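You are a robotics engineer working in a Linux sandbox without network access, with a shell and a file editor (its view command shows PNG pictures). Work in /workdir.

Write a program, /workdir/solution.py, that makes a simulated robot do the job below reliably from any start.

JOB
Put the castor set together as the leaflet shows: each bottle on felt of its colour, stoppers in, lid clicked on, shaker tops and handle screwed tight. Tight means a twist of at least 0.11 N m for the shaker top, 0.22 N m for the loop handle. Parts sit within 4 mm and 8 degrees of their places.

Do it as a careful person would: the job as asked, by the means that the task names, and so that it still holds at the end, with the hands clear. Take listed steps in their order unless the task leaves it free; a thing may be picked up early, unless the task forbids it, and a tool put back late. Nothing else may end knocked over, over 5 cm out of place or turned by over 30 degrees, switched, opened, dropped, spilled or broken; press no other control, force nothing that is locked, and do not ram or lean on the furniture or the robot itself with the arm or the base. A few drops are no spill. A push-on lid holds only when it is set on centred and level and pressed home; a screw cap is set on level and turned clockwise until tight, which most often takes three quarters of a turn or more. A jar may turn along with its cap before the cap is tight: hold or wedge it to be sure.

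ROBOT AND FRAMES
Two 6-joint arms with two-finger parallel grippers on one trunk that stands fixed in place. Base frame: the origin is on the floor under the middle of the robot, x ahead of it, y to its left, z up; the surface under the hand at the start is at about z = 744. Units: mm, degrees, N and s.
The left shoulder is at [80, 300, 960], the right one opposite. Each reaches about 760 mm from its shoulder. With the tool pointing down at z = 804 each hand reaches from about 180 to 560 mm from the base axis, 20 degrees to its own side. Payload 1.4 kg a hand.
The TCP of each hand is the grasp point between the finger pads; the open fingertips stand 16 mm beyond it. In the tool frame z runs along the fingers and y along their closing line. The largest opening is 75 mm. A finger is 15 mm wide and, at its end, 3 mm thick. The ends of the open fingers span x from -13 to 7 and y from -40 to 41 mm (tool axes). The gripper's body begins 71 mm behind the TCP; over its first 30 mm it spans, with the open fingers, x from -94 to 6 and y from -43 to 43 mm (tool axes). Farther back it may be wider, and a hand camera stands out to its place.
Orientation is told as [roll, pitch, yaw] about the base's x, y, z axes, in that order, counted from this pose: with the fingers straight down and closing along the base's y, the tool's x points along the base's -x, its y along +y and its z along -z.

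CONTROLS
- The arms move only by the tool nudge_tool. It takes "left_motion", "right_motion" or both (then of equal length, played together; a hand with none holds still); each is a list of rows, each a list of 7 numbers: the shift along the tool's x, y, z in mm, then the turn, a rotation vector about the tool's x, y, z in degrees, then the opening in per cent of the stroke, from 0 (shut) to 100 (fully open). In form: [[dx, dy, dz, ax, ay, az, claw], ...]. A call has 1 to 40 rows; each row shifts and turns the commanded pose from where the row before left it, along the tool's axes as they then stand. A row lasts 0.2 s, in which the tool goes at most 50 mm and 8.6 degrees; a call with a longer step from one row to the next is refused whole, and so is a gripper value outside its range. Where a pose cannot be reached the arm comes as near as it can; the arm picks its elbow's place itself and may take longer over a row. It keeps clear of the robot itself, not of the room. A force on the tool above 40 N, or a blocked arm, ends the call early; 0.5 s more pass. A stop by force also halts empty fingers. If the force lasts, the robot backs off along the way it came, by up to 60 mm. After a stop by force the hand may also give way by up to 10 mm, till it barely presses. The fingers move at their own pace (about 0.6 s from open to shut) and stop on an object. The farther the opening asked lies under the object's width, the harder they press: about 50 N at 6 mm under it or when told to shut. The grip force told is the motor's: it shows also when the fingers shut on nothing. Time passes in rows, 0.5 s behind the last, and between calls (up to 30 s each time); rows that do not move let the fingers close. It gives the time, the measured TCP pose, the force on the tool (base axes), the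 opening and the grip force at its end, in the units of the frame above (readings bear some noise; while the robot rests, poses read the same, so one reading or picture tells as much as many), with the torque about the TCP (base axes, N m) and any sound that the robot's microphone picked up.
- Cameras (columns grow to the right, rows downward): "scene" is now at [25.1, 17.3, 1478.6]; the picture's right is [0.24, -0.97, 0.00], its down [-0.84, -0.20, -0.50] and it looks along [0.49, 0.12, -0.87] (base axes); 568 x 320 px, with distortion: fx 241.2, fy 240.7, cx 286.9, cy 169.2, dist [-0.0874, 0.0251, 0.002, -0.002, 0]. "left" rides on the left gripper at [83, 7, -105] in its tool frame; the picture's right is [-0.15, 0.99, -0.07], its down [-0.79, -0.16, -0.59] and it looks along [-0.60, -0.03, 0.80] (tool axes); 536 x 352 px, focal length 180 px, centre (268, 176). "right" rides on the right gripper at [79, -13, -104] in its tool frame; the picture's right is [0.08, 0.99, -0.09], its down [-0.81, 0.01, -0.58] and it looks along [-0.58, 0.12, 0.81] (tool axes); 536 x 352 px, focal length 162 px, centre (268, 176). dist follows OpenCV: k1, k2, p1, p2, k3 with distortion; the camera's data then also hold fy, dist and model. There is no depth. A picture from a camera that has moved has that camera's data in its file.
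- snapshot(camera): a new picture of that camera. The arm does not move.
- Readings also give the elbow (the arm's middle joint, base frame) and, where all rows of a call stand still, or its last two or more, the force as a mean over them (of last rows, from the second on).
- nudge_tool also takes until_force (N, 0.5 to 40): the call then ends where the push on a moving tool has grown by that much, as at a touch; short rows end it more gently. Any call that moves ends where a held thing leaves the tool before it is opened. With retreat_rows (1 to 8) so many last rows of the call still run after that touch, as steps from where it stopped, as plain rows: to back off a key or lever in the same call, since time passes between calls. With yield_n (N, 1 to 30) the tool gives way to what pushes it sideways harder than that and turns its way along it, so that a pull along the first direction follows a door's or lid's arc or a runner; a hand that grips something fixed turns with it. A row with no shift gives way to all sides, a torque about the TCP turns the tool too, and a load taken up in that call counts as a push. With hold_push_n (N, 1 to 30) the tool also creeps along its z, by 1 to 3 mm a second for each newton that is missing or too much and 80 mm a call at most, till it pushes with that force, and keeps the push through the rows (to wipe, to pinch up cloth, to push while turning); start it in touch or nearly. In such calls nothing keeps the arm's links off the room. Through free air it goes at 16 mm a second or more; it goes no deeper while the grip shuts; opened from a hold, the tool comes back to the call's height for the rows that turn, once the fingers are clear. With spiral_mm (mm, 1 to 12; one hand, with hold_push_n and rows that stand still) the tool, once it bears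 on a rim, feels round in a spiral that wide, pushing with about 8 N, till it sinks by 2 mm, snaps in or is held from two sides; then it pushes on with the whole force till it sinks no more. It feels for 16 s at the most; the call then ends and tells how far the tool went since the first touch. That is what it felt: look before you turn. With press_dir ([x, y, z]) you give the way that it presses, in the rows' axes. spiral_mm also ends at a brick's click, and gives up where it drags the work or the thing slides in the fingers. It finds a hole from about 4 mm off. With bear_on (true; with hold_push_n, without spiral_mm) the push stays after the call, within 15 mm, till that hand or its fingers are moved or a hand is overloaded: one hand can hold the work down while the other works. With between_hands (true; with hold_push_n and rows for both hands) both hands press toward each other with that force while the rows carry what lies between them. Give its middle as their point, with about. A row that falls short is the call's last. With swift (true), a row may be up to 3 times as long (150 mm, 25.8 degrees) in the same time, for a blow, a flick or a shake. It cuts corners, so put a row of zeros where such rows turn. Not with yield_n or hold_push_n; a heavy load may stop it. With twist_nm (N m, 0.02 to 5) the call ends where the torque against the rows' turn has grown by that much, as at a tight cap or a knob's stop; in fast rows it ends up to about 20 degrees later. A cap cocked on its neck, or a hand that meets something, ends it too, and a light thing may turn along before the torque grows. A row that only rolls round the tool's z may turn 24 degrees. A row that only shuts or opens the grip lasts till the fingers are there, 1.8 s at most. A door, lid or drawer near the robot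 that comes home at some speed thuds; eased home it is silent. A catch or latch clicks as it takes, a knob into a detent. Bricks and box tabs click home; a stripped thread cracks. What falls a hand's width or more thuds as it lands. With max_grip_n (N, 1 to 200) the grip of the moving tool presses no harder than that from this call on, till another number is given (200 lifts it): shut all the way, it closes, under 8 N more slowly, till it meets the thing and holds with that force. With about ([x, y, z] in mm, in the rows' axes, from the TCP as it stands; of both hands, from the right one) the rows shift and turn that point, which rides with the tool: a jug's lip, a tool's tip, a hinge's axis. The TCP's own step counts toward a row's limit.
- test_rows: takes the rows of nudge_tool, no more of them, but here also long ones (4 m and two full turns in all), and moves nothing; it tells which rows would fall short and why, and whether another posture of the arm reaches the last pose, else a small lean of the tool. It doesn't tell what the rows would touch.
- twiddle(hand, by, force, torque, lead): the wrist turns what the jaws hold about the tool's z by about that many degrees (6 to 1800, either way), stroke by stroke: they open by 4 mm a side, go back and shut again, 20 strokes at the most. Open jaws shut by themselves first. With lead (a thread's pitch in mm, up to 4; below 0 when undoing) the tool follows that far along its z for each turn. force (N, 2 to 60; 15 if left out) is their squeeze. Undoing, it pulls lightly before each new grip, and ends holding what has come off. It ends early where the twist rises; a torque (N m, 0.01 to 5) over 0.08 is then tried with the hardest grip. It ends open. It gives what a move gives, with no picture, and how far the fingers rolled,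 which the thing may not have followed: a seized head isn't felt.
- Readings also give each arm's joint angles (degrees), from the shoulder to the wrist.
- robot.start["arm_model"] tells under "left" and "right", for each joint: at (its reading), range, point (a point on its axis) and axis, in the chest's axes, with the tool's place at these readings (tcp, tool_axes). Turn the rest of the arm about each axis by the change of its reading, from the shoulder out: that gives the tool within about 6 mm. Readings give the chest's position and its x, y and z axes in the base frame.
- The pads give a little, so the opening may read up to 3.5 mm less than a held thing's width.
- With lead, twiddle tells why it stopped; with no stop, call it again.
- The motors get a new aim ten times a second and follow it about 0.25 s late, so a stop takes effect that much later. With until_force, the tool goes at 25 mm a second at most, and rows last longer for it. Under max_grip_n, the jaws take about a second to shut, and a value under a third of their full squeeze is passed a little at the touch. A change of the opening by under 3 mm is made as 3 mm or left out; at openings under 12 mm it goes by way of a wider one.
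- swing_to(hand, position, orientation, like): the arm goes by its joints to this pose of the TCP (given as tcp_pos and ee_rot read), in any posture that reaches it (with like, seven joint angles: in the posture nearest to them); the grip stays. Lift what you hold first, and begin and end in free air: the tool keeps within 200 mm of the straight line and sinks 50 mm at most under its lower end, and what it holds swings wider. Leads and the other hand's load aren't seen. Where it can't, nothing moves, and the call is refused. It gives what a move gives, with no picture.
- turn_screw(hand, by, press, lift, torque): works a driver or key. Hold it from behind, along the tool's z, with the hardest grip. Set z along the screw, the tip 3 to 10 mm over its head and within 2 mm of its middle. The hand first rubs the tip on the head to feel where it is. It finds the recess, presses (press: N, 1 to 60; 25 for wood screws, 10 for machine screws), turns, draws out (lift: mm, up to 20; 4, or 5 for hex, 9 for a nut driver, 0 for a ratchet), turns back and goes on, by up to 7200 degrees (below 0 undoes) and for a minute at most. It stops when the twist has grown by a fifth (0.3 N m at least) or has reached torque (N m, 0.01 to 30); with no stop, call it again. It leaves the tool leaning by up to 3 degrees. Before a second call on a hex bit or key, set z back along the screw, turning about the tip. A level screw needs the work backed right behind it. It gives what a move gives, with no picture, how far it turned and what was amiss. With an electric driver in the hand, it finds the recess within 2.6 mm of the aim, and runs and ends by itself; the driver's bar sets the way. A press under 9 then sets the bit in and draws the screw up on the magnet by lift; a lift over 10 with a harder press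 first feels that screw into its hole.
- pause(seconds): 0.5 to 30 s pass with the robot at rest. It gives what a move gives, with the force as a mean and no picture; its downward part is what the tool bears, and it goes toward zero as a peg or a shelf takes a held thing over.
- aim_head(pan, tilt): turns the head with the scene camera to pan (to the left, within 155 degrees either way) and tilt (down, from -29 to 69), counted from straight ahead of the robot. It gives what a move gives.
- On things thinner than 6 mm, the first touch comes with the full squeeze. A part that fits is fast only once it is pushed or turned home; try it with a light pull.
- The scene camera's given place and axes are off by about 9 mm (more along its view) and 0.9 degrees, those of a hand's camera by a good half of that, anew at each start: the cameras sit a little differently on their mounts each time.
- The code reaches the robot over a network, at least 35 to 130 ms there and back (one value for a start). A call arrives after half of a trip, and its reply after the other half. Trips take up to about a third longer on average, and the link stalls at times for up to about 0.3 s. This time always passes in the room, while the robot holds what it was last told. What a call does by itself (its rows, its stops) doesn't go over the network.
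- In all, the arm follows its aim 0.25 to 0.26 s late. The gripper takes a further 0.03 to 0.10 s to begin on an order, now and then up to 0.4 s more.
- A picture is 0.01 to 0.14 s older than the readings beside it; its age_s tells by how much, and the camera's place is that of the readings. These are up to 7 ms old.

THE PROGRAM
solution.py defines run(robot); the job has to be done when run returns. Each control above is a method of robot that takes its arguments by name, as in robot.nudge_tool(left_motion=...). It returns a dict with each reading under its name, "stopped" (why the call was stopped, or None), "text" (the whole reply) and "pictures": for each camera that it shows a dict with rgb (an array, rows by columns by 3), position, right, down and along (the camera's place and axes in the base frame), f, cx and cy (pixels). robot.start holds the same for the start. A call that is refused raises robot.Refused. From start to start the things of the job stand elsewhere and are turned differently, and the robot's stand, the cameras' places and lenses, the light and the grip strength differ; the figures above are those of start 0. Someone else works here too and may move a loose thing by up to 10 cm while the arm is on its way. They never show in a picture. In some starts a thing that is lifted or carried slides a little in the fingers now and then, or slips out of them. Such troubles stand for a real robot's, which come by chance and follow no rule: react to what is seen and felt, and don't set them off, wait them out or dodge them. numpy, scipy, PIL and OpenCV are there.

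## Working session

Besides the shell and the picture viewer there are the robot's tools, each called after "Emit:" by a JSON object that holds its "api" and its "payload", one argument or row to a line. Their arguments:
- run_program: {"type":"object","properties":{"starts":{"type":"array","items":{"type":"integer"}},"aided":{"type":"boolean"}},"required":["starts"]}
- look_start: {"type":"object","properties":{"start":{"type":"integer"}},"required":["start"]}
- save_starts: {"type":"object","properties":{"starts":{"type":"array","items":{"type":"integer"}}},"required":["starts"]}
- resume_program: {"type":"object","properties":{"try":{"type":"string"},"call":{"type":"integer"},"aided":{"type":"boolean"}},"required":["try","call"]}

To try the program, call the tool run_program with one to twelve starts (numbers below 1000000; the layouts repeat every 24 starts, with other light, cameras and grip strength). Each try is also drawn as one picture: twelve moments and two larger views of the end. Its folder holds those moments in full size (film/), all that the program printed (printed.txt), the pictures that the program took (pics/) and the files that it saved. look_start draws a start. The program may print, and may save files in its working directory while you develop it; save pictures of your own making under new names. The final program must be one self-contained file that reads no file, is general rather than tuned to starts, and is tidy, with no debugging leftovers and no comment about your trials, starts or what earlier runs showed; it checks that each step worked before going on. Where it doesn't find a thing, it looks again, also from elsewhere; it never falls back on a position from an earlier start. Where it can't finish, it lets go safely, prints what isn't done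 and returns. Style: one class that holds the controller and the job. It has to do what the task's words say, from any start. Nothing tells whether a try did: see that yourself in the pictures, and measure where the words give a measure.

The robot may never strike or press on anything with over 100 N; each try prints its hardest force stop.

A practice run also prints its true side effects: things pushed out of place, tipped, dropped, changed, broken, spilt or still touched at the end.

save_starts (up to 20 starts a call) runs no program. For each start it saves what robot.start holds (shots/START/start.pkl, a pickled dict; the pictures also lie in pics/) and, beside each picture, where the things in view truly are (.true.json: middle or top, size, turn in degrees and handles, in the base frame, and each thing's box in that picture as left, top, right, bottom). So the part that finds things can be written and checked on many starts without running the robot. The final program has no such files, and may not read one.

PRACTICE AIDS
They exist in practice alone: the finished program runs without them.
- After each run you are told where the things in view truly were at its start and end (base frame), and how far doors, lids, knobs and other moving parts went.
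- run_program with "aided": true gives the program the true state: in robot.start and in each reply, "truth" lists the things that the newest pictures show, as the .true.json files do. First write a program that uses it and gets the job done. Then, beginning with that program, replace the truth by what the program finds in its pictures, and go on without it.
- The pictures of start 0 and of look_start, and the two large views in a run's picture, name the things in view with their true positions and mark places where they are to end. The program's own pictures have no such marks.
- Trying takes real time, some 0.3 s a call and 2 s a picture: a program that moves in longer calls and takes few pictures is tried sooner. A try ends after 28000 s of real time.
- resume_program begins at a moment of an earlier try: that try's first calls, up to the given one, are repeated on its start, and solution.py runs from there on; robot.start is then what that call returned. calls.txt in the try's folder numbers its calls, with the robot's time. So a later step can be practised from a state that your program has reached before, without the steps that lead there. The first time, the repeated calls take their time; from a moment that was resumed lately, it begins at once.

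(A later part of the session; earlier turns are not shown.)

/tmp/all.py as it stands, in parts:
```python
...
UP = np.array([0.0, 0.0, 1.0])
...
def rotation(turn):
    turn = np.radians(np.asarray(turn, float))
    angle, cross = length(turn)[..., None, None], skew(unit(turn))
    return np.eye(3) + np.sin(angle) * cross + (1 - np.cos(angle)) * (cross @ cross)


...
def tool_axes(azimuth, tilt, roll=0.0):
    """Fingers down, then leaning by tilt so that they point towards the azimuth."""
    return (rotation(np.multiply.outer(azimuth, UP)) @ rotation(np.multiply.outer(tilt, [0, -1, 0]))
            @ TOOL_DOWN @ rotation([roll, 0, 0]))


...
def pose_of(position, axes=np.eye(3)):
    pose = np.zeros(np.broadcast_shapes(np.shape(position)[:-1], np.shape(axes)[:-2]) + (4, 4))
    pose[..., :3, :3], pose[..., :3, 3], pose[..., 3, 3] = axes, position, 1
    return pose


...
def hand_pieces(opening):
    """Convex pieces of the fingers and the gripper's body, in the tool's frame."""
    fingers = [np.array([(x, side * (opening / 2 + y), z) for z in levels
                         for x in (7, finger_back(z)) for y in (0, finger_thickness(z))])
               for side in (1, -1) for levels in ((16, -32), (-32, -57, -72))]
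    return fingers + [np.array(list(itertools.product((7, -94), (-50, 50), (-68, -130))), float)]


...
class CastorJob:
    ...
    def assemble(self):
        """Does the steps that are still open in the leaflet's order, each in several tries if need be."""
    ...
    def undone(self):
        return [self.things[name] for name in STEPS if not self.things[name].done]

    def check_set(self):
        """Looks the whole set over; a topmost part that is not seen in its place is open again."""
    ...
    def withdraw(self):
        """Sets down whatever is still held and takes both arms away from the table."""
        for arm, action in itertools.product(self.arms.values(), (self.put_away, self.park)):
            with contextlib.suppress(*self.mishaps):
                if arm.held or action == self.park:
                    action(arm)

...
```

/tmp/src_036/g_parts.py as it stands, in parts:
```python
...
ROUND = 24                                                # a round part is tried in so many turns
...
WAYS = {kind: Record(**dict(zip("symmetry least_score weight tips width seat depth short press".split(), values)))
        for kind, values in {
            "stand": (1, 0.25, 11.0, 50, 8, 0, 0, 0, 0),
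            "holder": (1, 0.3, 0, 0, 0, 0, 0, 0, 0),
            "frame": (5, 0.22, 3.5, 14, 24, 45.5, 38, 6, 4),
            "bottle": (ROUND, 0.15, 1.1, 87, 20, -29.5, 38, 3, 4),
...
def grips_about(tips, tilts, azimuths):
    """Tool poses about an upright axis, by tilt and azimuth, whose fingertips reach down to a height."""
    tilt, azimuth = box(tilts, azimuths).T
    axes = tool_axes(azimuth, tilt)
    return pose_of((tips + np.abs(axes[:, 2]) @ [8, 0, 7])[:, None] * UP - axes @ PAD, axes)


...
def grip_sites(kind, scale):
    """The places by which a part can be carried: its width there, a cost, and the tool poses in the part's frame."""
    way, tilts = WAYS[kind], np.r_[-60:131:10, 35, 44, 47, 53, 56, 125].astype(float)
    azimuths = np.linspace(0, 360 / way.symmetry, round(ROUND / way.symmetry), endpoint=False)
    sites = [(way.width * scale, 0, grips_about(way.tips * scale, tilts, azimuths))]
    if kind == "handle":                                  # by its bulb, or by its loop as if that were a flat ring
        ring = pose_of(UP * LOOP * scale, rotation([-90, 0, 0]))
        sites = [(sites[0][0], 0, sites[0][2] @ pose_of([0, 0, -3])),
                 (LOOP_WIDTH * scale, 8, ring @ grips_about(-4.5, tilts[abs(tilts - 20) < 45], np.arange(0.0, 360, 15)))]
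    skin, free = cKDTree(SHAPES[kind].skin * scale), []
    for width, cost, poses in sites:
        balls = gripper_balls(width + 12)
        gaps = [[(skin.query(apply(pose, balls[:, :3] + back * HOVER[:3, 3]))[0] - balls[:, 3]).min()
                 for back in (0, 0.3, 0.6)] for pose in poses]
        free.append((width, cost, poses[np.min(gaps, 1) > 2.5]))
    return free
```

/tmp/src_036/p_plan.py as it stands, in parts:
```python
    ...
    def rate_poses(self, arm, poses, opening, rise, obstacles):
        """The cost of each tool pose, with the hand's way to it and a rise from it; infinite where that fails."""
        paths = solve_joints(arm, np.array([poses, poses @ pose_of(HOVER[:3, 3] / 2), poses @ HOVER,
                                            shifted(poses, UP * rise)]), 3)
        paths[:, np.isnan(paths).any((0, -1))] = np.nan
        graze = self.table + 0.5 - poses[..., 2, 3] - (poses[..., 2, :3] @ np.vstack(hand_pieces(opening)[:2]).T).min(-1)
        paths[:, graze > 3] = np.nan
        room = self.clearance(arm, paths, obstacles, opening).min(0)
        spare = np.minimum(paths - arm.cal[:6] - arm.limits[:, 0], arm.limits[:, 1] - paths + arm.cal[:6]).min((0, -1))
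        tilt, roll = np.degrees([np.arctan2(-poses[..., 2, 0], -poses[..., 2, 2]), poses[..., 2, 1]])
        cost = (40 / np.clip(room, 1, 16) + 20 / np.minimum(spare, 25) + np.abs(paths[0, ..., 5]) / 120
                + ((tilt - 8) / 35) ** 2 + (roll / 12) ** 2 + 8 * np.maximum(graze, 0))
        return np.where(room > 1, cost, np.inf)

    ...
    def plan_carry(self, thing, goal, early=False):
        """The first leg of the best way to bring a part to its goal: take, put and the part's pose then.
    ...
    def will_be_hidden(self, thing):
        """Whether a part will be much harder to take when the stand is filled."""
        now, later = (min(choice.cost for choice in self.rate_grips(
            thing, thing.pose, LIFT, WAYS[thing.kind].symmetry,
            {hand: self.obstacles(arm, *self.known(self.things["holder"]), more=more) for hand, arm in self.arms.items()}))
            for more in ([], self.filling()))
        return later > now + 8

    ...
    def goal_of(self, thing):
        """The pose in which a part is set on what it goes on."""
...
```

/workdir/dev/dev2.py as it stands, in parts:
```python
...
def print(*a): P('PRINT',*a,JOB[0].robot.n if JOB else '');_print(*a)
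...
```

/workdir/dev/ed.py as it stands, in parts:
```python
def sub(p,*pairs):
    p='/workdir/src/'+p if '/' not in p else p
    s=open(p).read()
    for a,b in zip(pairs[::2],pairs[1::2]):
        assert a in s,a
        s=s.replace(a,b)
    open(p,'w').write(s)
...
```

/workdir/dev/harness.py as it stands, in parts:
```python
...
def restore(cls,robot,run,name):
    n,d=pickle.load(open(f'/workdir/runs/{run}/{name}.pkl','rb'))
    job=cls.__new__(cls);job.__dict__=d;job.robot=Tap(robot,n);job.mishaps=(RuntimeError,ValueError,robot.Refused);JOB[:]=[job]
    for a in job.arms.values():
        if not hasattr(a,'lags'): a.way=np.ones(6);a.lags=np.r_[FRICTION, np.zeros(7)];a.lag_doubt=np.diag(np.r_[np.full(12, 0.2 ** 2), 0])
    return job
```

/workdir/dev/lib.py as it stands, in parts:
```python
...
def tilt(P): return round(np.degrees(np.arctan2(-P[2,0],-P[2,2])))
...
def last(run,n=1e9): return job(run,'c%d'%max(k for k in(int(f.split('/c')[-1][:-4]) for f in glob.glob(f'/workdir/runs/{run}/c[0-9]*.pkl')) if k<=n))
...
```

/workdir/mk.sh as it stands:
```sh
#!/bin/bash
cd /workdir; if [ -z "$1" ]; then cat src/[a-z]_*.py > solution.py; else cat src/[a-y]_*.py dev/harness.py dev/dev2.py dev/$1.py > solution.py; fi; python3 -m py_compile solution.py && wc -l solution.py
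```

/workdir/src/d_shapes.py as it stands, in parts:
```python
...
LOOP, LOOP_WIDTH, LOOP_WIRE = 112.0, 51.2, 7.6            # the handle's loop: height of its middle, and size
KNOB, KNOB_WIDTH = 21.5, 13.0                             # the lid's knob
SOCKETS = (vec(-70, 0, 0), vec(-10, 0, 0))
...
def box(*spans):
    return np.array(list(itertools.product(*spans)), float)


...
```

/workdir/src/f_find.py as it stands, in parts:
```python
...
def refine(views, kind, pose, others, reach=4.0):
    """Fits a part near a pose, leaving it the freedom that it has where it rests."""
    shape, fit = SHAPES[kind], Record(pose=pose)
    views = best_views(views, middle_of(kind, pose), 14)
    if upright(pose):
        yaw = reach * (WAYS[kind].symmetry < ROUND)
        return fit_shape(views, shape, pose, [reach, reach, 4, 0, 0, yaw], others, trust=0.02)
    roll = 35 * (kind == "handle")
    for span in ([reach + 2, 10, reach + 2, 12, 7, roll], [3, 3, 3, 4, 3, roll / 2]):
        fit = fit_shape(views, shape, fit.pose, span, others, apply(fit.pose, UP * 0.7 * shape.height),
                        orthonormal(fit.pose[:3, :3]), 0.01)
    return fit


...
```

```bash
cd /workdir/dev && export OPENBLAS_NUM_THREADS=1 && python3 - <<'E'
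from ed import *
sub('f_find.py','''        yaw = reach * (WAYS[kind].symmetry < ROUND)
''','''        yaw = 30 if kind == "handle" else reach * (WAYS[kind].symmetry < ROUND)
''')
sub('g_parts.py','''    if kind == "handle":                                  # by its bulb, or by its loop as if that were a flat ring
        ring = pose_of(UP * LOOP * scale, rotation([-90, 0, 0]))
        sites = [(sites[0][0], 0, sites[0][2] @ pose_of([0, 0, -3])),
                 (LOOP_WIDTH * scale, 8, ring @ grips_about(-4.5, tilts[abs(tilts - 20) < 45], np.arange(0.0, 360, 15)))]
''','''    if kind == "handle":                                  # by its bulb, by its loop as a flat ring, or by its stem
        ring = pose_of(UP * LOOP * scale, rotation([-90, 0, 0]))
        across = tool_axes(*box(range(0, 180, 5), (80, 90, 100)).T)
        sites = [(sites[0][0], 0, sites[0][2] @ pose_of([0, 0, -3])),
                 (LOOP_WIDTH * scale, 8, ring @ grips_about(-4.5, tilts[abs(tilts - 20) < 45], np.arange(0.0, 360, 15))),
                 (STEM_WIDTH * scale, 12, pose_of(UP * STEM * scale, across) @ pose_of([1, 0, -12]))]
''')
sub('d_shapes.py','''KNOB, KNOB_WIDTH''','''STEM, STEM_WIDTH = 35.0, 12.5                             # the handle's stem
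KNOB, KNOB_WIDTH''')
sub('p_plan.py','hand_pieces(opening)[:2]','hand_pieces(opening)[:4]')
E
cat > c14.py <<'E'
from lib import *
s=last('036_start1',120);t=s.things['handle'];print([len(x[2]) for x in grip_sites('handle',s.scale)])
print(s.will_be_hidden(t))
s=last('036_start1',2000);t=s.things['handle'];t.pose=t.pose if t.pose is not None else t.last_pose;t.tries=1
for i in range(3):
    t0=time.time();g=s.goal_of(t);a,b,p=s.plan_carry(t,g);print(a.arm.hand,a.width,a.cost,b.cost,p[:3,3],tilt(a.tool),tilt(b.tool),a.tool[2,1],b.tool[2,1],time.time()-t0);t.pose=p
    if p is g: break
E
python3 c14.py; grep -v '^  ' ../runs/036_start1/log.txt | cut -c1-150 | tail -32
```

```text
[191, 230, 108]
False
right 13.339004350965203 33.25010573540062 44.89259053064455 [263.37  28.37 760.78] 8 8 0.5666443616870311 0.5733239824868263 16.12278985977173
left 23.476647657698756 7.006582888278757 5.311207126945558 [582.55 -13.17 834.57] -36 56 -2.333842154447021e-16 0.0 7.043039083480835
# LID c905 t 1841
 plan left 44 44 40.6 cost 6.5 5.4
!! 966 heard: snap
# HANDLE c973 t 1953
PRINT Trying again: no grip brings the handle to its place. 973
# HANDLE c973 t 1953
FOUND handle e-t [-1.8 -1.9  2.7] t92 y11 984
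PRINT Trying again: no grip brings the handle to its place. 984
# HANDLE c984 t 1993
FOUND handle e-t [-1.7 -2.   2.9] t92 y11 994
PRINT Trying again: no grip brings the handle to its place. 994
# HANDLE c994 t 2022
FOUND handle e-t [-1.9 -2.4  2.9] t92 y11 1004
PRINT Trying again: no grip brings the handle to its place. 1004
# HANDLE c1004 t 2052
FOUND handle e-t [-2.  -2.1  2.9] t92 y11 1014
PRINT Trying again: no grip brings the handle to its place. 1014
# HANDLE c1014 t 2079
FOUND handle e-t [-1.5 -2.4  2.5] t92 y11 1024
PRINT Trying again: no grip brings the handle to its place. 1024
# HANDLE c1024 t 2107
FOUND handle e-t [-1.9 -2.5  2.7] t92 y11 1034
PRINT Trying again: no grip brings the handle to its place. 1034
# HANDLE c1034 t 2136
FOUND handle e-t [-1.8 -2.5  3.1] t92 y11 1044
PRINT Trying again: no grip brings the handle to its place. 1044
# HANDLE c1044 t 2166
FOUND handle e-t [-1.7 -2.2  2.5] t92 y11 1054
PRINT Trying again: no grip brings the handle to its place. 1054
END 1055 t 2211.6 MB 393 cpu 303.2
VERDICT y 1 0/0; r 1 1/0; w 1 0/0; g 0 0/0; b 1 0/-0 handle 257/-142 tilt 92
PRINT Not done: handle. 1055
```

```bash
cd /workdir && cat > dev/res.py <<'E'
def main(robot):
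    s=restore(Dev,robot,'036_start1','c973');s.assemble()
    if not s.undone(): s.check_set();s.assemble()
    s.withdraw()
E
./mk.sh res
```

```text
2217 solution.py
```

Emit:
{"api": "resume_program", "payload": {
  "try": "036_start1",
  "call": 973,
  "aided": true
}}

```text
start 1: the program ran to its end; ended at 2685 s after 349 calls; force stops 0; side effects: none; picture: runs/038_start1/film.png
truly, at the start (base frame, mm): castor stand middle [584.0, -10.0, 790.0], turned -17.0 degrees; bottle frame middle [514.0, -273.0, 761.0], turned -74.0 degrees; red vinegar bottle middle [729.0, 247.0, 801.0], turned 9.0 degrees; yellow oil bottle middle [324.0, 214.0, 801.0], turned 44.0 degrees; green pepper shaker middle [322.0, 326.0, 794.0], turned -20.0 degrees; white salt shaker middle [561.0, 222.0, 794.0], turned 68.0 degrees; blue mustard jar middle [512.0, 325.0, 790.0], turned -105.0 degrees; glass stopper middle [371.0, -184.0, 769.0], turned 2.0 degrees; glass stopper middle [560.0, -387.0, 769.0], turned 85.0 degrees; shaker top middle [432.0, 283.0, 758.0], turned -23.0 degrees; shaker top middle [363.0, -73.0, 758.0], turned -168.0 degrees; mustard lid middle [663.0, 224.0, 764.0], turned 117.0 degrees; loop handle middle [738.0, -215.0, 757.0], turned 11.0 degrees
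truly, at the end (base frame, mm): castor stand middle [583.0, -10.0, 790.0], turned -17.0 degrees; bottle frame middle [578.0, -10.0, 810.0], turned -89.0 degrees; red vinegar bottle middle [565.0, 46.0, 818.0], turned -1.0 degrees; yellow oil bottle middle [631.0, 25.0, 818.0], turned 80.0 degrees; green pepper shaker middle [631.0, -45.0, 811.0], turned -122.0 degrees; white salt shaker middle [524.0, -10.0, 811.0], turned -1.0 degrees; blue mustard jar middle [565.0, -66.0, 807.0], turned -158.0 degrees; glass stopper middle [566.0, 46.0, 881.0], turned 35.0 degrees; glass stopper middle [631.0, 25.0, 881.0], turned 123.0 degrees; shaker top middle [524.0, -10.0, 861.0], turned 50.0 degrees; shaker top middle [631.0, -45.0, 861.0], turned -86.0 degrees; mustard lid middle [565.0, -66.0, 857.0], turned 94.0 degrees; loop handle middle [583.0, -10.0, 898.0], turned -138.0 degrees
```

```bash
cd /workdir && cut -c1-170 runs/038_start1/log.txt | head -40; tail -4 runs/038_start1/log.txt; ./mk.sh full
```

```text
# HANDLE c973 t 1953
FOUND handle e-t [-1.5 -2.1  2.6] t92 y11 984
STAGE handle [263.4  28.4] right 8 8 13.3 cost 37.2 44.9
  fit 990 handle 3 [ 0.   0.1 -0.   0.   0.  -0. ] 55 e-t [-1.2 -2.3  2.3] t92 y11
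MOVED [-0.5  0.9 -0.4] [ 0. -0.  1.] 997 12.8 e-t [-1.6 -1.9  2.6] t92 y10
  press 1006 [ 0.1  1.2 -0.8] 0,-1,2.6:0 -1,-1,1.3:2 -1,-1,1.2:2 -1,-1,1.2:4 12.8
  fit 1012 handle 2 [-0.1 -0.  -0.1  0.1 -0.1 -0.1] 59 e-t [-1.1 -1.8  2.9] t89 y136
# HANDLE c1012 t 2050
 plan left -28 60 23.5 cost 6.2 5.6
  fit 1019 handle 3 [-0.   0.   0.  -0.  -0.  -0.4] 48 e-t [-1.3 -2.   2.2] t89 y136
MOVED [-0.5  0.8  0.3] [-0. -0.  0.] 1025 21.4 e-t [-1.2 -1.4  1.6] t89 y136
  side 1036 [ 1.9  0.7 -1.   0.   0.   0. ] 43 [ 1.8  0.1 -1.   0.9 -0.  -1.7] 44 e-t [-1.8 -0.5  0.9] t0 y79
MOVED [-0.3 -0.6  0.3] [ 0.  0. -0.] 1036 21.4 e-t [-1.4 -0.6  1. ] t0 y79
  press 1049 [0.5 0.2 0.8] 0,-1,2.2:2 0,-1,2.2:5 21.4
  press 1061 [-1.  -0.2 -0.7] 0,1,-1.2:4 0,1,-1.1:8 21.4
  thread 79 e-t [-2.  -0.9  1.1] t0 y0
  fit 1071 handle 2 [-0.1  0.8 -2.7  0.   0.  -1.6] 33 e-t [-1.7 -0.7  1.4] t0 y1
  stroke 1089 r 70 120 o53 11 9 10 11 14 10 11 10 14 9 10 rel -103 e-t [-0.6 -1.5  2. ] t0 y-120
  stroke 1108 r 70 90 o6 15 12 11 11 11 13 14 12 rel 169 e-t [-0.6 -1.5  1.6] t0 y152
  stroke 1125 r 70 90 o53 8 14 13 12 12 10 9 13 rel 79 e-t [-0.6 -1.5  1.3] t0 y62
  stroke 1142 r 70 90 o6 11 9 15 12 13 12 14 6 rel -11 e-t [-0.6 -1.5  0.9] t0 y-28
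  stroke 1159 r 70 90 o53 12 15 13 11 16 10 11 10 rel -101 e-t [-0.6 -1.5  1.6] t0 y-118
  stroke 1176 r 70 90 o6 10 10 14 15 14 15 12 15 rel 170 e-t [-0.6 -1.5  1.2] t0 y153
  stroke 1194 r 70 90 o53 11 14 10 16 12 12 14 12 rel 80 e-t [-0.6 -1.5  0.9] t0 y63
  stroke 1211 r 70 90 o6 10 14 10 15 15 13 14 14 rel -10 e-t [-0.6 -1.5  1.5] t0 y-27
  stroke 1228 r 70 90 o53 12 13 16 14 13 17 16 18 rel -99 e-t [-0.6 -1.5  1.2] t0 y-116
  stroke 1245 r 70 90 o6 9 12 10 14 13 15 13 14 rel 171 e-t [-0.6 -1.5  0.8] t0 y154
  stroke 1262 r 60 90 o53 15 13 13 13 14 12 11 16 rel 81 e-t [-0.6 -1.5  1.5] t0 y64
  stroke 1279 r 60 90 o6 14 9 12 13 12 11 16 9 rel -8 e-t [-0.6 -1.5  1.2] t0 y-25
  stroke 1296 r 60 90 o53 14 10 18 11 19 14 8 13 rel -98 e-t [-0.6 -1.5  1. ] t0 y-115
  stroke 1308 r 60 90 o7 14 41 54 rel -120 e-t [-0.6 -1.5  2.3] t0 y-137
  => [ 0.  -0.  -6.8] e-t [-0.6 -1.5  2.3] t0 y-138
  fit 1321 handle 5 [ 0.9 -0.6 -1.4  0.   0.   3.3] 32 e-t [ 0.4 -2.1  0.9] t0 y-138
  fit 1321 lid 5 [-0.4 -0.7  0.2] 37 e-t [-0.9 -2.4  2. ] t0 y94
  fit 1321 top 1 5 [ 0.5 -1.3 -0.9] 41 e-t [ 0.3 -2.9  1.8] t0 y50
  fit 1321 top 2 5 [ 0.8 -1.5 -0. ] 42 e-t [-0.  -3.4  1.7] t0 y-86
  fit 1321 stopper 1 5 [ 1.8  0.4 -1.6] 11 e-t [ 0.3 -1.  -0.3] t0 y123
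  fit 1321 stopper 2 5 [ 0.8 -1.3 -0.5] 22 e-t [-1.  -2.1  1.5] t0 y35
END 1322 t 2684.5 MB 159 cpu 66.1
VERDICT y 1 0/0; r 1 1/0; w 1 0/0; g 1 0/0; b 1 0/-0 handle 0/-1 tilt 0
  fit 1321 stopper 1 5 [ 1.8  0.4 -1.6] 11 e-t [ 0.3 -1.  -0.3] t0 y123
  fit 1321 stopper 2 5 [ 0.8 -1.3 -0.5] 22 e-t [-1.  -2.1  1.5] t0 y35
END 1322 t 2684.5 MB 159 cpu 66.1
VERDICT y 1 0/0; r 1 1/0; w 1 0/0; g 1 0/0; b 1 0/-0 handle 0/-1 tilt 0
2214 solution.py
```

```bash
cd /workdir && ./mk.sh full && tail -2 solution.py && rm -rf /tmp/src_039 && cp -r src /tmp/src_039 && df -h /workdir | tail -1 && nproc && ls runs | tail -5
```

```text
2214 solution.py
    except Cap: pass
def main(robot): Dev(Tap(robot)).run()
/dev/vda        252G   13G   70G  15% /
2
036_start3
036_start5
036_start8
037_start1
038_start1
```

Emit:
{"api": "run_program", "payload": {
  "starts": [25,29,16,19,20,24,28,31,33,34,36,37],
  "aided": true
}}

```text
start 25: the program ran to its end; ended at 2786 s after 1304 calls; force stops 0; side effects: none; picture: runs/039_start25/film.png
truly, at the start (base frame, mm): castor stand middle [584.0, -9.0, 790.0], turned -17.0 degrees; bottle frame middle [514.0, -273.0, 761.0], turned -74.0 degrees; red vinegar bottle middle [728.0, 247.0, 801.0], turned 9.0 degrees; yellow oil bottle middle [324.0, 214.0, 801.0], turned 44.0 degrees; green pepper shaker middle [321.0, 326.0, 794.0], turned -20.0 degrees; white salt shaker middle [561.0, 222.0, 794.0], turned 68.0 degrees; blue mustard jar middle [511.0, 325.0, 790.0], turned -105.0 degrees; glass stopper middle [371.0, -183.0, 769.0], turned 2.0 degrees; glass stopper middle [561.0, -386.0, 769.0], turned 85.0 degrees; shaker top middle [432.0, 283.0, 758.0], turned -23.0 degrees; shaker top middle [363.0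, -73.0, 758.0], turned -168.0 degrees; mustard lid middle [663.0, 224.0, 764.0], turned 117.0 degrees; loop handle middle [738.0, -215.0, 757.0], turned 11.0 degrees
truly, at the end (base frame, mm): castor stand middle [583.0, -9.0, 790.0], turned -17.0 degrees; bottle frame middle [581.0, -14.0, 810.0], turned -18.0 degrees; red vinegar bottle middle [565.0, 46.0, 818.0], turned 1.0 degrees; yellow oil bottle middle [630.0, 26.0, 818.0], turned 81.0 degrees; green pepper shaker middle [631.0, -42.0, 811.0], turned -122.0 degrees; white salt shaker middle [524.0, -10.0, 811.0], turned 0.0 degrees; blue mustard jar middle [566.0, -65.0, 807.0], turned -156.0 degrees; glass stopper middle [564.0, 46.0, 881.0], turned 37.0 degrees; glass stopper middle [630.0, 27.0, 881.0], turned 123.0 degrees; shaker top middle [524.0, -10.0, 861.0], turned 50.0 degrees; shaker top middle [631.0, -42.0, 861.0], turned -83.0 degrees; mustard lid middle [566.0, -65.0, 857.0], turned 93.0 degrees; loop handle middle [583.0, -9.0, 898.0], turned -135.0 degrees
The castor set is assembled.

start 29: the program ran to its end; ended at 3087 s after 1497 calls; force stops 0; side effects: none; picture: runs/039_start29/film.png
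truly, at the start (base frame, mm): castor stand middle [573.0, 48.0, 776.0], turned 173.0 degrees; bottle frame middle [339.0, -133.0, 747.0], turned -111.0 degrees; red vinegar bottle middle [414.0, 320.0, 787.0], turned 109.0 degrees; yellow oil bottle middle [574.0, 240.0, 787.0], turned 180.0 degrees; green pepper shaker middle [580.0, 483.0, 780.0], turned 161.0 degrees; white salt shaker middle [349.0, 150.0, 780.0], turned 17.0 degrees; blue mustard jar middle [511.0, 263.0, 775.0], turned 85.0 degrees; glass stopper middle [568.0, -330.0, 755.0], turned -48.0 degrees; glass stopper middle [461.0, -178.0, 755.0], turned -169.0 degrees; shaker top middle [391.0, 34.0, 744.0], turned 15.0 degrees; shaker top middle [377.0, 417.0, 744.0], turned 27.0 degrees; mustard lid middle [331.0, 205.0, 749.0], turned 68.0 degrees; loop handle middle [601.0, -190.0, 745.0], turned -34.0 degrees; stopper holder middle [528.0, -219.0, 747.0], turned -98.0 degrees
truly, at the end (base frame, mm): castor stand middle [573.0, 48.0, 776.0], turned 173.0 degrees; bottle frame middle [569.0, 44.0, 796.0], turned -43.0 degrees; red vinegar bottle middle [600.0, -4.0, 804.0], turned 75.0 degrees; yellow oil bottle middle [533.0, 6.0, 804.0], turned 151.0 degrees; green pepper shaker middle [520.0, 74.0, 797.0], turned 66.0 degrees; white salt shaker middle [631.0, 59.0, 797.0], turned -30.0 degrees; blue mustard jar middle [581.0, 106.0, 792.0], turned 69.0 degrees; glass stopper middle [600.0, -4.0, 867.0], turned -13.0 degrees; glass stopper middle [533.0, 7.0, 867.0], turned -149.0 degrees; shaker top middle [631.0, 59.0, 846.0], turned -63.0 degrees; shaker top middle [520.0, 74.0, 846.0], turned -101.0 degrees; mustard lid middle [581.0, 106.0, 843.0], turned 105.0 degrees; loop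 handle middle [573.0, 48.0, 884.0], turned 68.0 degrees
Trying again: the red bottle has slipped out of the fingers.
Trying again: the top 2 is not where it was.
Trying again: the handle is not where it was.
The castor set is assembled.

start 16: the program ran to its end; ended at 2982 s after 1342 calls; force stops 0; side effects: none; picture: runs/039_start16/film.png
truly, at the start (base frame, mm): castor stand middle [424.0, 189.0, 776.0], turned -119.0 degrees; bottle frame middle [425.0, -224.0, 746.0], turned -60.0 degrees; red vinegar bottle middle [381.0, 344.0, 787.0], turned -170.0 degrees; yellow oil bottle middle [252.0, 417.0, 787.0], turned 18.0 degrees; green pepper shaker middle [598.0, 348.0, 780.0], turned 19.0 degrees; white salt shaker middle [413.0, 448.0, 780.0], turned 97.0 degrees; blue mustard jar middle [258.0, 326.0, 775.0], turned -66.0 degrees; glass stopper middle [564.0, -153.0, 768.0], turned 54.0 degrees; glass stopper middle [602.0, 193.0, 755.0], turned 43.0 degrees; shaker top middle [345.0, 505.0, 744.0], turned 72.0 degrees; shaker top middle [415.0, 549.0, 744.0], turned 84.0 degrees; mustard lid middle [592.0, 285.0, 749.0], turned 7.0 degrees; loop handle middle [677.0, -42.0, 742.0], turned -105.0 degrees; stopper holder middle [578.0, -89.0, 746.0], turned -79.0 degrees
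truly, at the end (base frame, mm): castor stand middle [424.0, 189.0, 776.0], turned -119.0 degrees; bottle frame middle [419.0, 186.0, 796.0], turned -47.0 degrees; red vinegar bottle middle [482.0, 197.0, 805.0], turned 156.0 degrees; yellow oil bottle middle [448.0, 135.0, 805.0], turned -32.0 degrees; green pepper shaker middle [380.0, 149.0, 797.0], turned -76.0 degrees; white salt shaker middle [436.0, 249.0, 797.0], turned 1.0 degrees; blue mustard jar middle [371.0, 219.0, 793.0], turned -82.0 degrees; glass stopper middle [482.0, 197.0, 868.0], turned 81.0 degrees; glass stopper middle [448.0, 136.0, 868.0], turned 54.0 degrees; shaker top middle [436.0, 249.0, 848.0], turned -147.0 degrees; shaker top middle [380.0, 149.0, 848.0], turned -169.0 degrees; mustard lid middle [371.0, 219.0, 844.0], turned 5.0 degrees; loop handle middle [424.0, 189.0, 886.0], turned 74.0 degrees
Trying again: the top 1 is not where it was.
Trying again: the handle has slipped out of the fingers.
Trying again: a pose is out of reach.
Trying again: the hand does not get to the handle.
Trying again: the fingers missed the handle.
Trying again: the handle has slipped out of the fingers.
Trying again: the handle has slipped out of the fingers.
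The castor set is assembled.

start 19: the program ran to its end; ended at 2762 s after 1303 calls; force stops 0; side effects: none; picture: runs/039_start19/film.png
truly, at the start (base frame, mm): castor stand middle [476.0, 50.0, 788.0], turned -97.0 degrees; bottle frame middle [371.0, -216.0, 761.0], turned -62.0 degrees; red vinegar bottle middle [545.0, 176.0, 799.0], turned 176.0 degrees; yellow oil bottle middle [598.0, 12.0, 799.0], turned 3.0 degrees; green pepper shaker middle [268.0, 250.0, 792.0], turned -81.0 degrees; white salt shaker middle [611.0, 103.0, 792.0], turned 161.0 degrees; blue mustard jar middle [337.0, 364.0, 788.0], turned 3.0 degrees; glass stopper middle [525.0, -190.0, 781.0], turned -21.0 degrees; glass stopper middle [486.0, -258.0, 769.0], turned -138.0 degrees; shaker top middle [331.0, -72.0, 759.0], turned -85.0 degrees; shaker top middle [280.0, 179.0, 759.0], turned 91.0 degrees; mustard lid middle [330.0, 109.0, 763.0], turned -170.0 degrees; loop handle middle [658.0, -135.0, 757.0], turned -63.0 degrees; stopper holder middle [557.0, -213.0, 761.0], turned -78.0 degrees
truly, at the end (base frame, mm): castor stand middle [476.0, 50.0, 788.0], turned -98.0 degrees; bottle frame middle [473.0, 46.0, 807.0], turned -26.0 degrees; red vinegar bottle middle [524.0, 76.0, 815.0], turned 159.0 degrees; yellow oil bottle middle [514.0, 13.0, 815.0], turned 3.0 degrees; green pepper shaker middle [452.0, 0.0, 808.0], turned -123.0 degrees; white salt shaker middle [465.0, 104.0, 808.0], turned 24.0 degrees; blue mustard jar middle [422.0, 57.0, 804.0], turned -44.0 degrees; glass stopper middle [523.0, 75.0, 873.0], turned 9.0 degrees; glass stopper middle [515.0, 13.0, 873.0], turned -105.0 degrees; shaker top middle [465.0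, 104.0, 854.0], turned 4.0 degrees; shaker top middle [452.0, 0.0, 854.0], turned -129.0 degrees; mustard lid middle [422.0, 57.0, 851.0], turned -170.0 degrees; loop handle middle [476.0, 50.0, 890.0], turned 50.0 degrees
The castor set is assembled.

start 20: the program ran to its end; ended at 3859 s after 1801 calls; force stops 0; side effects: castor handle is still touched; picture: runs/039_start20/film.png
truly, at the start (base frame, mm): castor stand middle [484.0, -133.0, 778.0], turned -99.0 degrees; bottle frame middle [684.0, -325.0, 750.0], turned -91.0 degrees; red vinegar bottle middle [557.0, 293.0, 788.0], turned -18.0 degrees; yellow oil bottle middle [713.0, 96.0, 788.0], turned 136.0 degrees; green pepper shaker middle [525.0, 78.0, 781.0], turned 102.0 degrees; white salt shaker middle [688.0, 204.0, 781.0], turned 18.0 degrees; blue mustard jar middle [485.0, 193.0, 777.0], turned 161.0 degrees; glass stopper middle [702.0, -120.0, 758.0], turned -137.0 degrees; glass stopper middle [531.0, -455.0, 758.0], turned -128.0 degrees; shaker top middle [464.0, 273.0, 748.0], turned 55.0 degrees; shaker top middle [733.0, 305.0, 748.0], turned 144.0 degrees; mustard lid middle [440.0, 43.0, 753.0], turned -44.0 degrees; loop handle middle [389.0, -354.0, 751.0], turned -126.0 degrees; stopper holder middle [456.0, -347.0, 750.0], turned 56.0 degrees; leaflet middle [460.0, 785.0, 869.0], turned 173.0 degrees
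truly, at the end (base frame, mm): castor stand middle [484.0, -134.0, 777.0], turned -99.0 degrees; bottle frame middle [479.0, -133.0, 796.0], turned -99.0 degrees; red vinegar bottle middle [484.0, 530.0, 755.0], turned 174.0 degrees; yellow oil bottle middle [523.0, -172.0, 804.0], turned 102.0 degrees; green pepper shaker middle [459.0, -183.0, 797.0], turned -79.0 degrees; white salt shaker middle [475.0, -80.0, 797.0], turned 15.0 degrees; blue mustard jar middle [458.0, 129.0, 755.0], turned 155.0 degrees; glass stopper middle [479.0, 471.0, 755.0], turned 167.0 degrees; glass stopper middle [523.0, -172.0, 862.0], turned -102.0 degrees; shaker top middle [478.0, 264.0, 748.0], turned 55.0 degrees; shaker top middle [459.0, -183.0, 843.0], turned -3.0 degrees; mustard lid middle [477.0, 71.0, 753.0], turned -51.0 degrees; loop handle middle [484.0, -134.0, 880.0], turned -12.0 degrees; stopper holder middle [456.0, -347.0, 750.0], turned 56.0 degrees
Trying again: the blue jar has slipped out of the fingers.
Trying again: the fingers missed the blue jar.
Trying again: the fingers missed the blue jar.
Trying again: the blue jar is not where it was.
Trying again: the blue jar is not where it was.
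Trying again: the fingers missed the blue jar.
Trying again: the fingers missed the blue jar.
Trying again: the fingers missed the blue jar.
Trying again: the fingers missed the blue jar.
Trying again: the red bottle is not where it was.
Trying again: the stopper 2 is not where it was.
Trying again: the fingers missed the stopper 2.
Trying again: the red bottle is not where it was.
Trying again: there is no free place for the stopper 2.
Trying again: the red bottle is not where it was.
Trying again: the red bottle is not where it was.
Trying again: the red bottle is not where it was.
Trying again: there is no free place for the stopper 2.
Trying again: there is no free place for the stopper 2.
Trying again: there is no free place for the stopper 2.
Trying again: there is no free place for the stopper 2.
Trying again: no grip brings the top 1 to its place.
Trying again: the top 1 is not where it was.
Trying again: no grip brings the top 1 to its place.
Trying again: no grip brings the top 1 to its place.
Trying again: no grip brings the top 1 to its place.
Trying again: no grip brings the top 1 to its place.
Trying again: no grip brings the top 1 to its place.
Trying again: no grip brings the top 1 to its place.
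Trying again: the hand does not get to the top 2.

start 24: the program ran to its end; ended at 3222 s after 1581 calls; force stops 0; side effects: none; picture: runs/039_start24/film.png
truly, at the start (base frame, mm): castor stand middle [485.0, 175.0, 788.0], turned 105.0 degrees; bottle frame middle [377.0, -186.0, 759.0], turned 10.0 degrees; red vinegar bottle middle [384.0, 407.0, 800.0], turned 62.0 degrees; yellow oil bottle middle [278.0, 338.0, 800.0], turned -9.0 degrees; green pepper shaker middle [431.0, 451.0, 792.0], turned 131.0 degrees; white salt shaker middle [252.0, 416.0, 792.0], turned 66.0 degrees; blue mustard jar middle [616.0, 405.0, 788.0], turned -3.0 degrees; glass stopper middle [642.0, -122.0, 767.0], turned 47.0 degrees; glass stopper middle [503.0, -217.0, 767.0], turned -47.0 degrees; shaker top middle [411.0, -61.0, 756.0], turned 122.0 degrees; shaker top middle [324.0, -51.0, 756.0], turned -51.0 degrees; mustard lid middle [336.0, 132.0, 761.0], turned -24.0 degrees; loop handle middle [619.0, -1.0, 755.0], turned -53.0 degrees; stopper holder middle [605.0, -198.0, 759.0], turned -52.0 degrees
truly, at the end (base frame, mm): castor stand middle [485.0, 176.0, 788.0], turned 105.0 degrees; bottle frame middle [487.0, 171.0, 808.0], turned 33.0 degrees; red vinegar bottle middle [446.0, 129.0, 817.0], turned 27.0 degrees; yellow oil bottle middle [430.0, 197.0, 817.0], turned -31.0 degrees; green pepper shaker middle [487.0, 234.0, 809.0], turned 27.0 degrees; white salt shaker middle [517.0, 127.0, 809.0], turned -106.0 degrees; blue mustard jar middle [541.0, 191.0, 805.0], turned -38.0 degrees; glass stopper middle [447.0, 129.0, 880.0], turned 74.0 degrees; glass stopper middle [430.0, 198.0, 880.0], turned -12.0 degrees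; shaker top middle [517.0, 127.0, 860.0], turned 67.0 degrees; shaker top middle [487.0, 234.0, 860.0], turned -92.0 degrees; mustard lid middle [541.0, 191.0, 856.0], turned -7.0 degrees; loop handle middle [485.0, 176.0, 898.0], turned 146.0 degrees
Trying again: the handle does not go into its seat.
The castor set is assembled.

start 28: the program ran to its end; ended at 2711 s after 1249 calls; force stops 0; side effects: none; picture: runs/039_start28/film.png
truly, at the start (base frame, mm): castor stand middle [457.0, 10.0, 779.0], turned -108.0 degrees; bottle frame middle [344.0, -222.0, 749.0], turned 82.0 degrees; red vinegar bottle middle [469.0, 209.0, 791.0], turned -149.0 degrees; yellow oil bottle middle [355.0, 98.0, 791.0], turned 76.0 degrees; green pepper shaker middle [359.0, 269.0, 783.0], turned 55.0 degrees; white salt shaker middle [647.0, 283.0, 783.0], turned -48.0 degrees; blue mustard jar middle [567.0, 279.0, 779.0], turned -55.0 degrees; glass stopper middle [464.0, -351.0, 758.0], turned -142.0 degrees; glass stopper middle [574.0, -275.0, 758.0], turned 49.0 degrees; shaker top middle [320.0, 12.0, 747.0], turned 66.0 degrees; shaker top middle [609.0, 467.0, 747.0], turned -10.0 degrees; mustard lid middle [440.0, 413.0, 752.0], turned -116.0 degrees; loop handle middle [563.0, -161.0, 750.0], turned 99.0 degrees; stopper holder middle [496.0, -220.0, 749.0], turned -90.0 degrees
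truly, at the end (base frame, mm): castor stand middle [457.0, 10.0, 779.0], turned -108.0 degrees; bottle frame middle [462.0, 11.0, 799.0], turned 107.0 degrees; red vinegar bottle middle [513.0, 28.0, 808.0], turned -174.0 degrees; yellow oil bottle middle [491.0, -38.0, 808.0], turned 51.0 degrees; green pepper shaker middle [421.0, -38.0, 800.0], turned -31.0 degrees; white salt shaker middle [457.0, 70.0, 800.0], turned -135.0 degrees; blue mustard jar middle [400.0, 30.0, 796.0], turned -95.0 degrees; glass stopper middle [491.0, -39.0, 872.0], turned -121.0 degrees; glass stopper middle [514.0, 28.0, 872.0], turned 84.0 degrees; shaker top middle [421.0, -38.0, 851.0], turned 89.0 degrees; shaker top middle [457.0, 70.0, 851.0], turned -76.0 degrees; mustard lid middle [400.0, 30.0, 847.0], turned -172.0 degrees; loop handle middle [457.0, 10.0, 889.0], turned 124.0 degrees
The castor set is assembled.

start 31: the program ran to its end; ended at 2654 s after 1255 calls; force stops 0; side effects: none; picture: runs/039_start31/film.png
truly, at the start (base frame, mm): castor stand middle [474.0, 142.0, 790.0], turned 100.0 degrees; bottle frame middle [479.0, -206.0, 763.0], turned 25.0 degrees; red vinegar bottle middle [603.0, 169.0, 800.0], turned 108.0 degrees; yellow oil bottle middle [479.0, 373.0, 800.0], turned 139.0 degrees; green pepper shaker middle [544.0, 308.0, 793.0], turned -124.0 degrees; white salt shaker middle [663.0, 102.0, 793.0], turned 92.0 degrees; blue mustard jar middle [491.0, 447.0, 789.0], turned -91.0 degrees; glass stopper middle [563.0, -76.0, 771.0], turned -56.0 degrees; glass stopper middle [694.0, -181.0, 771.0], turned 112.0 degrees; shaker top middle [571.0, 364.0, 761.0], turned -180.0 degrees; shaker top middle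 [391.0, 387.0, 761.0], turned -169.0 degrees; mustard lid middle [406.0, 267.0, 766.0], turned -3.0 degrees; loop handle middle [517.0, 15.0, 760.0], turned 62.0 degrees
truly, at the end (base frame, mm): castor stand middle [474.0, 142.0, 790.0], turned 100.0 degrees; bottle frame middle [475.0, 137.0, 808.0], turned 28.0 degrees; red vinegar bottle middle [437.0, 104.0, 815.0], turned 98.0 degrees; yellow oil bottle middle [425.0, 165.0, 815.0], turned 99.0 degrees; green pepper shaker middle [480.0, 193.0, 809.0], turned 95.0 degrees; white salt shaker middle [498.0, 95.0, 809.0], turned -67.0 degrees; blue mustard jar middle [525.0, 151.0, 805.0], turned -116.0 degrees; glass stopper middle [437.0, 104.0, 872.0], turned -42.0 degrees; glass stopper middle [426.0, 165.0, 872.0], turned 153.0 degrees; shaker top middle [498.0, 95.0, 854.0], turned 129.0 degrees; shaker top middle [480.0, 193.0, 854.0], turned 174.0 degrees; mustard lid middle [525.0, 151.0, 850.0], turned 31.0 degrees; loop handle middle [474.0, 142.0, 888.0], turned -12.0 degrees
Trying again: the lid is not where it was.
The castor set is assembled.

start 33: the program ran to its end; ended at 3591 s after 1801 calls; force stops 0; side effects: castor pepper top is still touched; castor oil stopper was dropped, not set down; picture: runs/039_start33/film.png
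truly, at the start (base frame, mm): castor stand middle [524.0, 71.0, 784.0], turned -99.0 degrees; bottle frame middle [406.0, -130.0, 756.0], turned -143.0 degrees; red vinegar bottle middle [669.0, 371.0, 795.0], turned 84.0 degrees; yellow oil bottle middle [496.0, 464.0, 795.0], turned -164.0 degrees; green pepper shaker middle [331.0, 102.0, 787.0], turned 66.0 degrees; white salt shaker middle [661.0, 292.0, 787.0], turned 50.0 degrees; blue mustard jar middle [395.0, 180.0, 783.0], turned 99.0 degrees; glass stopper middle [667.0, 76.0, 764.0], turned -52.0 degrees; glass stopper middle [663.0, 26.0, 764.0], turned -15.0 degrees; shaker top middle [385.0, 32.0, 753.0], turned -43.0 degrees; shaker top middle [391.0, 384.0, 753.0], turned 28.0 degrees; mustard lid middle [575.0, 252.0, 758.0], turned 105.0 degrees; loop handle middle [628.0, -316.0, 752.0], turned -31.0 degrees; stopper holder middle [564.0, -258.0, 756.0], turned -111.0 degrees
truly, at the end (base frame, mm): castor stand middle [510.0, 69.0, 784.0], turned -107.0 degrees; bottle frame middle [505.0, 71.0, 803.0], turned -107.0 degrees; red vinegar bottle middle [563.0, 88.0, 811.0], turned 64.0 degrees; yellow oil bottle middle [507.0, -226.0, 762.0], turned -79.0 degrees; green pepper shaker middle [478.0, 24.0, 804.0], turned 40.0 degrees; white salt shaker middle [508.0, 125.0, 804.0], turned -67.0 degrees; blue mustard jar middle [456.0, 85.0, 800.0], turned 74.0 degrees; glass stopper middle [564.0, 88.0, 871.0], turned -45.0 degrees; glass stopper middle [567.0, -216.0, 765.0], turned 100.0 degrees; shaker top middle [479.0, 23.0, 852.0], turned -75.0 degrees; shaker top middle [508.0, 125.0, 851.0], turned -151.0 degrees; loop handle middle [628.0, -316.0, 752.0], turned -31.0 degrees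; stopper holder middle [565.0, -259.0, 756.0], turned -111.0 degrees; leaflet middle [840.0, -66.0, 874.0], turned -89.0 degrees
Trying again: the stopper 1 does not go into its seat.
Trying again: the stopper 1 is not where it was.
Trying again: the yellow bottle is not where it was.
Trying again: the stopper 1 is not where it was.
Trying again: the fingers missed the stopper 1.
Trying again: the stopper 1 is not where it was.
Trying again: no grip brings the stopper 1 to its place.
Trying again: no grip brings the stopper 1 to its place.
Trying again: no grip brings the stopper 1 to its place.
Trying again: the red bottle is not where it was.
Trying again: the frame is not where it was.

start 34: the program ran to its end; ended at 2614 s after 1210 calls; force stops 0; side effects: none; picture: runs/039_start34/film.png
truly, at the start (base frame, mm): castor stand middle [394.0, 204.0, 781.0], turned -165.0 degrees; bottle frame middle [405.0, -44.0, 754.0], turned -79.0 degrees; red vinegar bottle middle [347.0, 432.0, 792.0], turned -154.0 degrees; yellow oil bottle middle [619.0, 469.0, 792.0], turned 7.0 degrees; green pepper shaker middle [554.0, 220.0, 785.0], turned 61.0 degrees; white salt shaker middle [581.0, 296.0, 785.0], turned 42.0 degrees; blue mustard jar middle [408.0, 601.0, 781.0], turned -81.0 degrees; glass stopper middle [565.0, 150.0, 762.0], turned -106.0 degrees; glass stopper middle [678.0, 62.0, 762.0], turned -78.0 degrees; shaker top middle [262.0, 352.0, 752.0], turned 164.0 degrees; shaker top middle [298.0, 608.0, 752.0], turned 88.0 degrees; mustard lid middle [288.0, 413.0, 756.0], turned 46.0 degrees; loop handle middle [460.0, -170.0, 750.0], turned -13.0 degrees; stopper holder middle [631.0, -38.0, 754.0], turned -20.0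 degrees
truly, at the end (base frame, mm): castor stand middle [394.0, 204.0, 781.0], turned -165.0 degrees; bottle frame middle [392.0, 199.0, 800.0], turned -21.0 degrees; red vinegar bottle middle [436.0, 170.0, 808.0], turned 155.0 degrees; yellow oil bottle middle [374.0, 153.0, 808.0], turned -30.0 degrees; green pepper shaker middle [340.0, 206.0, 801.0], turned -27.0 degrees; white salt shaker middle [440.0, 233.0, 801.0], turned -27.0 degrees; blue mustard jar middle [379.0, 257.0, 797.0], turned -133.0 degrees; glass stopper middle [436.0, 170.0, 867.0], turned -140.0 degrees; glass stopper middle [678.0, 62.0, 762.0], turned -78.0 degrees; shaker top middle [340.0, 206.0, 848.0], turned 64.0 degrees; shaker top middle [440.0, 233.0, 848.0], turned 39.0 degrees; mustard lid middle [379.0, 257.0, 844.0], turned 12.0 degrees; loop handle middle [394.0, 204.0, 883.0], turned -68.0 degrees
Trying again: the stopper 1 is not where it was.
Trying again: the fingers missed the stopper 1.
Trying again: the hand does not get to the stopper 1.
Trying again: no grip brings the stopper 1 to its place.
Trying again: no grip brings the stopper 1 to its place.
Trying again: no grip brings the stopper 1 to its place.
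Trying again: no grip brings the stopper 1 to its place.
Trying again: no grip brings the stopper 1 to its place.
Trying again: no grip brings the stopper 1 to its place.
Trying again: the top 1 is not where it was.
Not done: stopper 1.

start 36: the program ran to its end; ended at 2718 s after 1280 calls; force stops 0; side effects: none; picture: runs/039_start36/film.png
truly, at the start (base frame, mm): castor stand middle [493.0, -60.0, 784.0], turned -103.0 degrees; bottle frame middle [330.0, -247.0, 755.0], turned 106.0 degrees; red vinegar bottle middle [698.0, 186.0, 795.0], turned 163.0 degrees; yellow oil bottle middle [572.0, 266.0, 795.0], turned 63.0 degrees; green pepper shaker middle [367.0, 36.0, 787.0], turned 152.0 degrees; white salt shaker middle [654.0, -38.0, 787.0], turned -7.0 degrees; blue mustard jar middle [449.0, 385.0, 783.0], turned 18.0 degrees; glass stopper middle [452.0, -282.0, 764.0], turned 75.0 degrees; glass stopper middle [641.0, -92.0, 764.0], turned -153.0 degrees; shaker top middle [426.0, 145.0, 753.0], turned 38.0 degrees; shaker top middle [505.0, 223.0, 753.0], turned -169.0 degrees; mustard lid middle [623.0, 178.0, 758.0], turned 76.0 degrees; loop handle middle [550.0, -394.0, 764.0], turned 41.0 degrees; stopper holder middle [525.0, -335.0, 755.0], turned -97.0 degrees
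truly, at the end (base frame, mm): castor stand middle [493.0, -60.0, 784.0], turned -103.0 degrees; bottle frame middle [492.0, -54.0, 803.0], turned -176.0 degrees; red vinegar bottle middle [544.0, -38.0, 811.0], turned 139.0 degrees; yellow oil bottle middle [529.0, -102.0, 811.0], turned 33.0 degrees; green pepper shaker middle [463.0, -109.0, 804.0], turned 70.0 degrees; white salt shaker middle [487.0, -3.0, 804.0], turned -71.0 degrees; blue mustard jar middle [437.0, -46.0, 800.0], turned -33.0 degrees; glass stopper middle [529.0, -103.0, 872.0], turned 102.0 degrees; glass stopper middle [545.0, -38.0, 872.0], turned 173.0 degrees; shaker top middle [463.0, -109.0, 852.0], turned 113.0 degrees; shaker top middle [487.0, -3.0, 852.0], turned -91.0 degrees; mustard lid middle [437.0, -46.0, 849.0], turned 55.0 degrees; loop handle middle [493.0, -60.0, 889.0], turned -165.0 degrees
The castor set is assembled.

start 37: the program ran to its end; ended at 2987 s after 1415 calls; force stops 0; side effects: none; picture: runs/039_start37/film.png
truly, at the start (base frame, mm): castor stand middle [457.0, 62.0, 772.0], turned -102.0 degrees; bottle frame middle [367.0, -260.0, 746.0], turned 43.0 degrees; red vinegar bottle middle [312.0, 426.0, 782.0], turned 173.0 degrees; yellow oil bottle middle [553.0, 188.0, 782.0], turned 177.0 degrees; green pepper shaker middle [316.0, 257.0, 775.0], turned 30.0 degrees; white salt shaker middle [564.0, 425.0, 775.0], turned -153.0 degrees; blue mustard jar middle [523.0, 235.0, 771.0], turned -47.0 degrees; glass stopper middle [610.0, 92.0, 753.0], turned 23.0 degrees; glass stopper middle [622.0, -181.0, 753.0], turned 72.0 degrees; shaker top middle [631.0, 274.0, 744.0], turned -119.0 degrees; shaker top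 middle [313.0, 77.0, 744.0], turned -32.0 degrees; mustard lid middle [452.0, 259.0, 748.0], turned -8.0 degrees; loop handle middle [602.0, -256.0, 746.0], turned 122.0 degrees; stopper holder middle [559.0, -201.0, 746.0], turned -93.0 degrees
truly, at the end (base frame, mm): castor stand middle [457.0, 63.0, 772.0], turned -102.0 degrees; bottle frame middle [460.0, 59.0, 789.0], turned 42.0 degrees; red vinegar bottle middle [505.0, 84.0, 797.0], turned 94.0 degrees; yellow oil bottle middle [491.0, 24.0, 797.0], turned 159.0 degrees; green pepper shaker middle [431.0, 18.0, 790.0], turned 161.0 degrees; white salt shaker middle [451.0, 115.0, 790.0], turned -96.0 degrees; blue mustard jar middle [405.0, 74.0, 786.0], turned -68.0 degrees; glass stopper middle [505.0, 83.0, 853.0], turned 18.0 degrees; glass stopper middle [490.0, 24.0, 853.0], turned 97.0 degrees; shaker top middle [451.0, 115.0, 835.0], turned 157.0 degrees; shaker top middle [431.0, 18.0, 835.0], turned -7.0 degrees; mustard lid middle [405.0, 74.0, 831.0], turned -28.0 degrees; loop handle middle [457.0, 63.0, 868.0], turned -73.0 degrees
Trying again: the lid is not where it was.
The castor set is assembled.
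```

```bash
cd /workdir; grep -n -A40 -m1 '# BLUE JAR' runs/039_start20/log.txt | cut -c1-190 | head -60
```

```text
33:# BLUE JAR c261 t 565
34- plan left 30 30 29.5 cost 3.7 3.7
35-  fit 267 blue jar 3 [-0.1  0.6  0.1] 47 e-t [ 0.9 -0.5  3.1] t0 y161
36-  held 274 29.0 e-t [ 0.1 -1.4  2.5] t1 y161
37-!! 275 heard: thud | stopped in row 7 (left hand): the held thing left the tool; the commanded pose is now the measured one
38-PRINT Trying again: the blue jar has slipped out of the fingers. 277
39-# BLUE JAR c277 t 599
40-FOUND blue jar e-t [0.7 1.  3.3] t90 y144 287
41- plan left -27 56 29.5 cost 7.1 5.2
42-  fit 294 blue jar 3 [-0.  0.  0.] 34 e-t [2.3 0.  3.3] t90 y144
43-PRINT Trying again: the fingers missed the blue jar. 300
44-# BLUE JAR c303 t 662
45-FOUND blue jar e-t [1.3 0.3 2.5] t90 y144 313
46- plan left -14 70 29.5 cost 5.0 6.5
47-  fit 319 blue jar 3 [-0. -0. -0.] 32 e-t [1.1 0.2 1.9] t90 y144
48-PRINT Trying again: the fingers missed the blue jar. 324
49-# BLUE JAR c327 t 714
50-FOUND blue jar e-t [1.2 1.4 3.3] t90 y147 337
51- plan left -32 56 29.5 cost 9.1 5.2
52-LOST 344 blue jar 3 [-0.1 -0.1 -0.1] 32 e-t [ 3.  -0.6  1.4] t90 y147
53-PRINT Trying again: the blue jar is not where it was. 344
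54-# BLUE JAR c344 t 759
55-FOUND blue jar e-t [0.9 1.5 3.5] t90 y147 354
56- plan left -28 60 29.5 cost 8.1 5.5
57-LOST 361 blue jar 3 [-0.1  0.1 -0. ] 35 e-t [1.9 0.7 3.2] t90 y147
58-PRINT Trying again: the blue jar is not where it was. 361
59-# BLUE JAR c361 t 805
60-FOUND blue jar e-t [1.2 1.6 3.1] t90 y147 371
61- plan left -18 70 29.5 cost 6.5 6.5
62-  fit 377 blue jar 3 [ 0.   0.  -0.1] 28 e-t [-0.6  2.7  4.9] t90 y147
63-PRINT Trying again: the fingers missed the blue jar. 385
64-# BLUE JAR c388 t 866
65-FOUND blue jar e-t [ 1.4 -0.6  2.2] t90 y149 398
66- plan left -13 70 29.5 cost 4.4 6.5
67-  fit 404 blue jar 3 [0. 0. 0.] 30 e-t [1.5 0.1 2.1] t90 y149
68-PRINT Trying again: the fingers missed the blue jar. 409
69-# BLUE JAR c412 t 917
70-FOUND blue jar e-t [1.3 0.3 3.1] t90 y150 422
71- plan left -24 60 29.5 cost 5.2 5.5
72-  fit 428 blue jar 3 [-0.  -0.1  0. ] 30 e-t [1.  1.8 3.3] t90 y150
73-PRINT Trying again: the fingers missed the blue jar. 433
```

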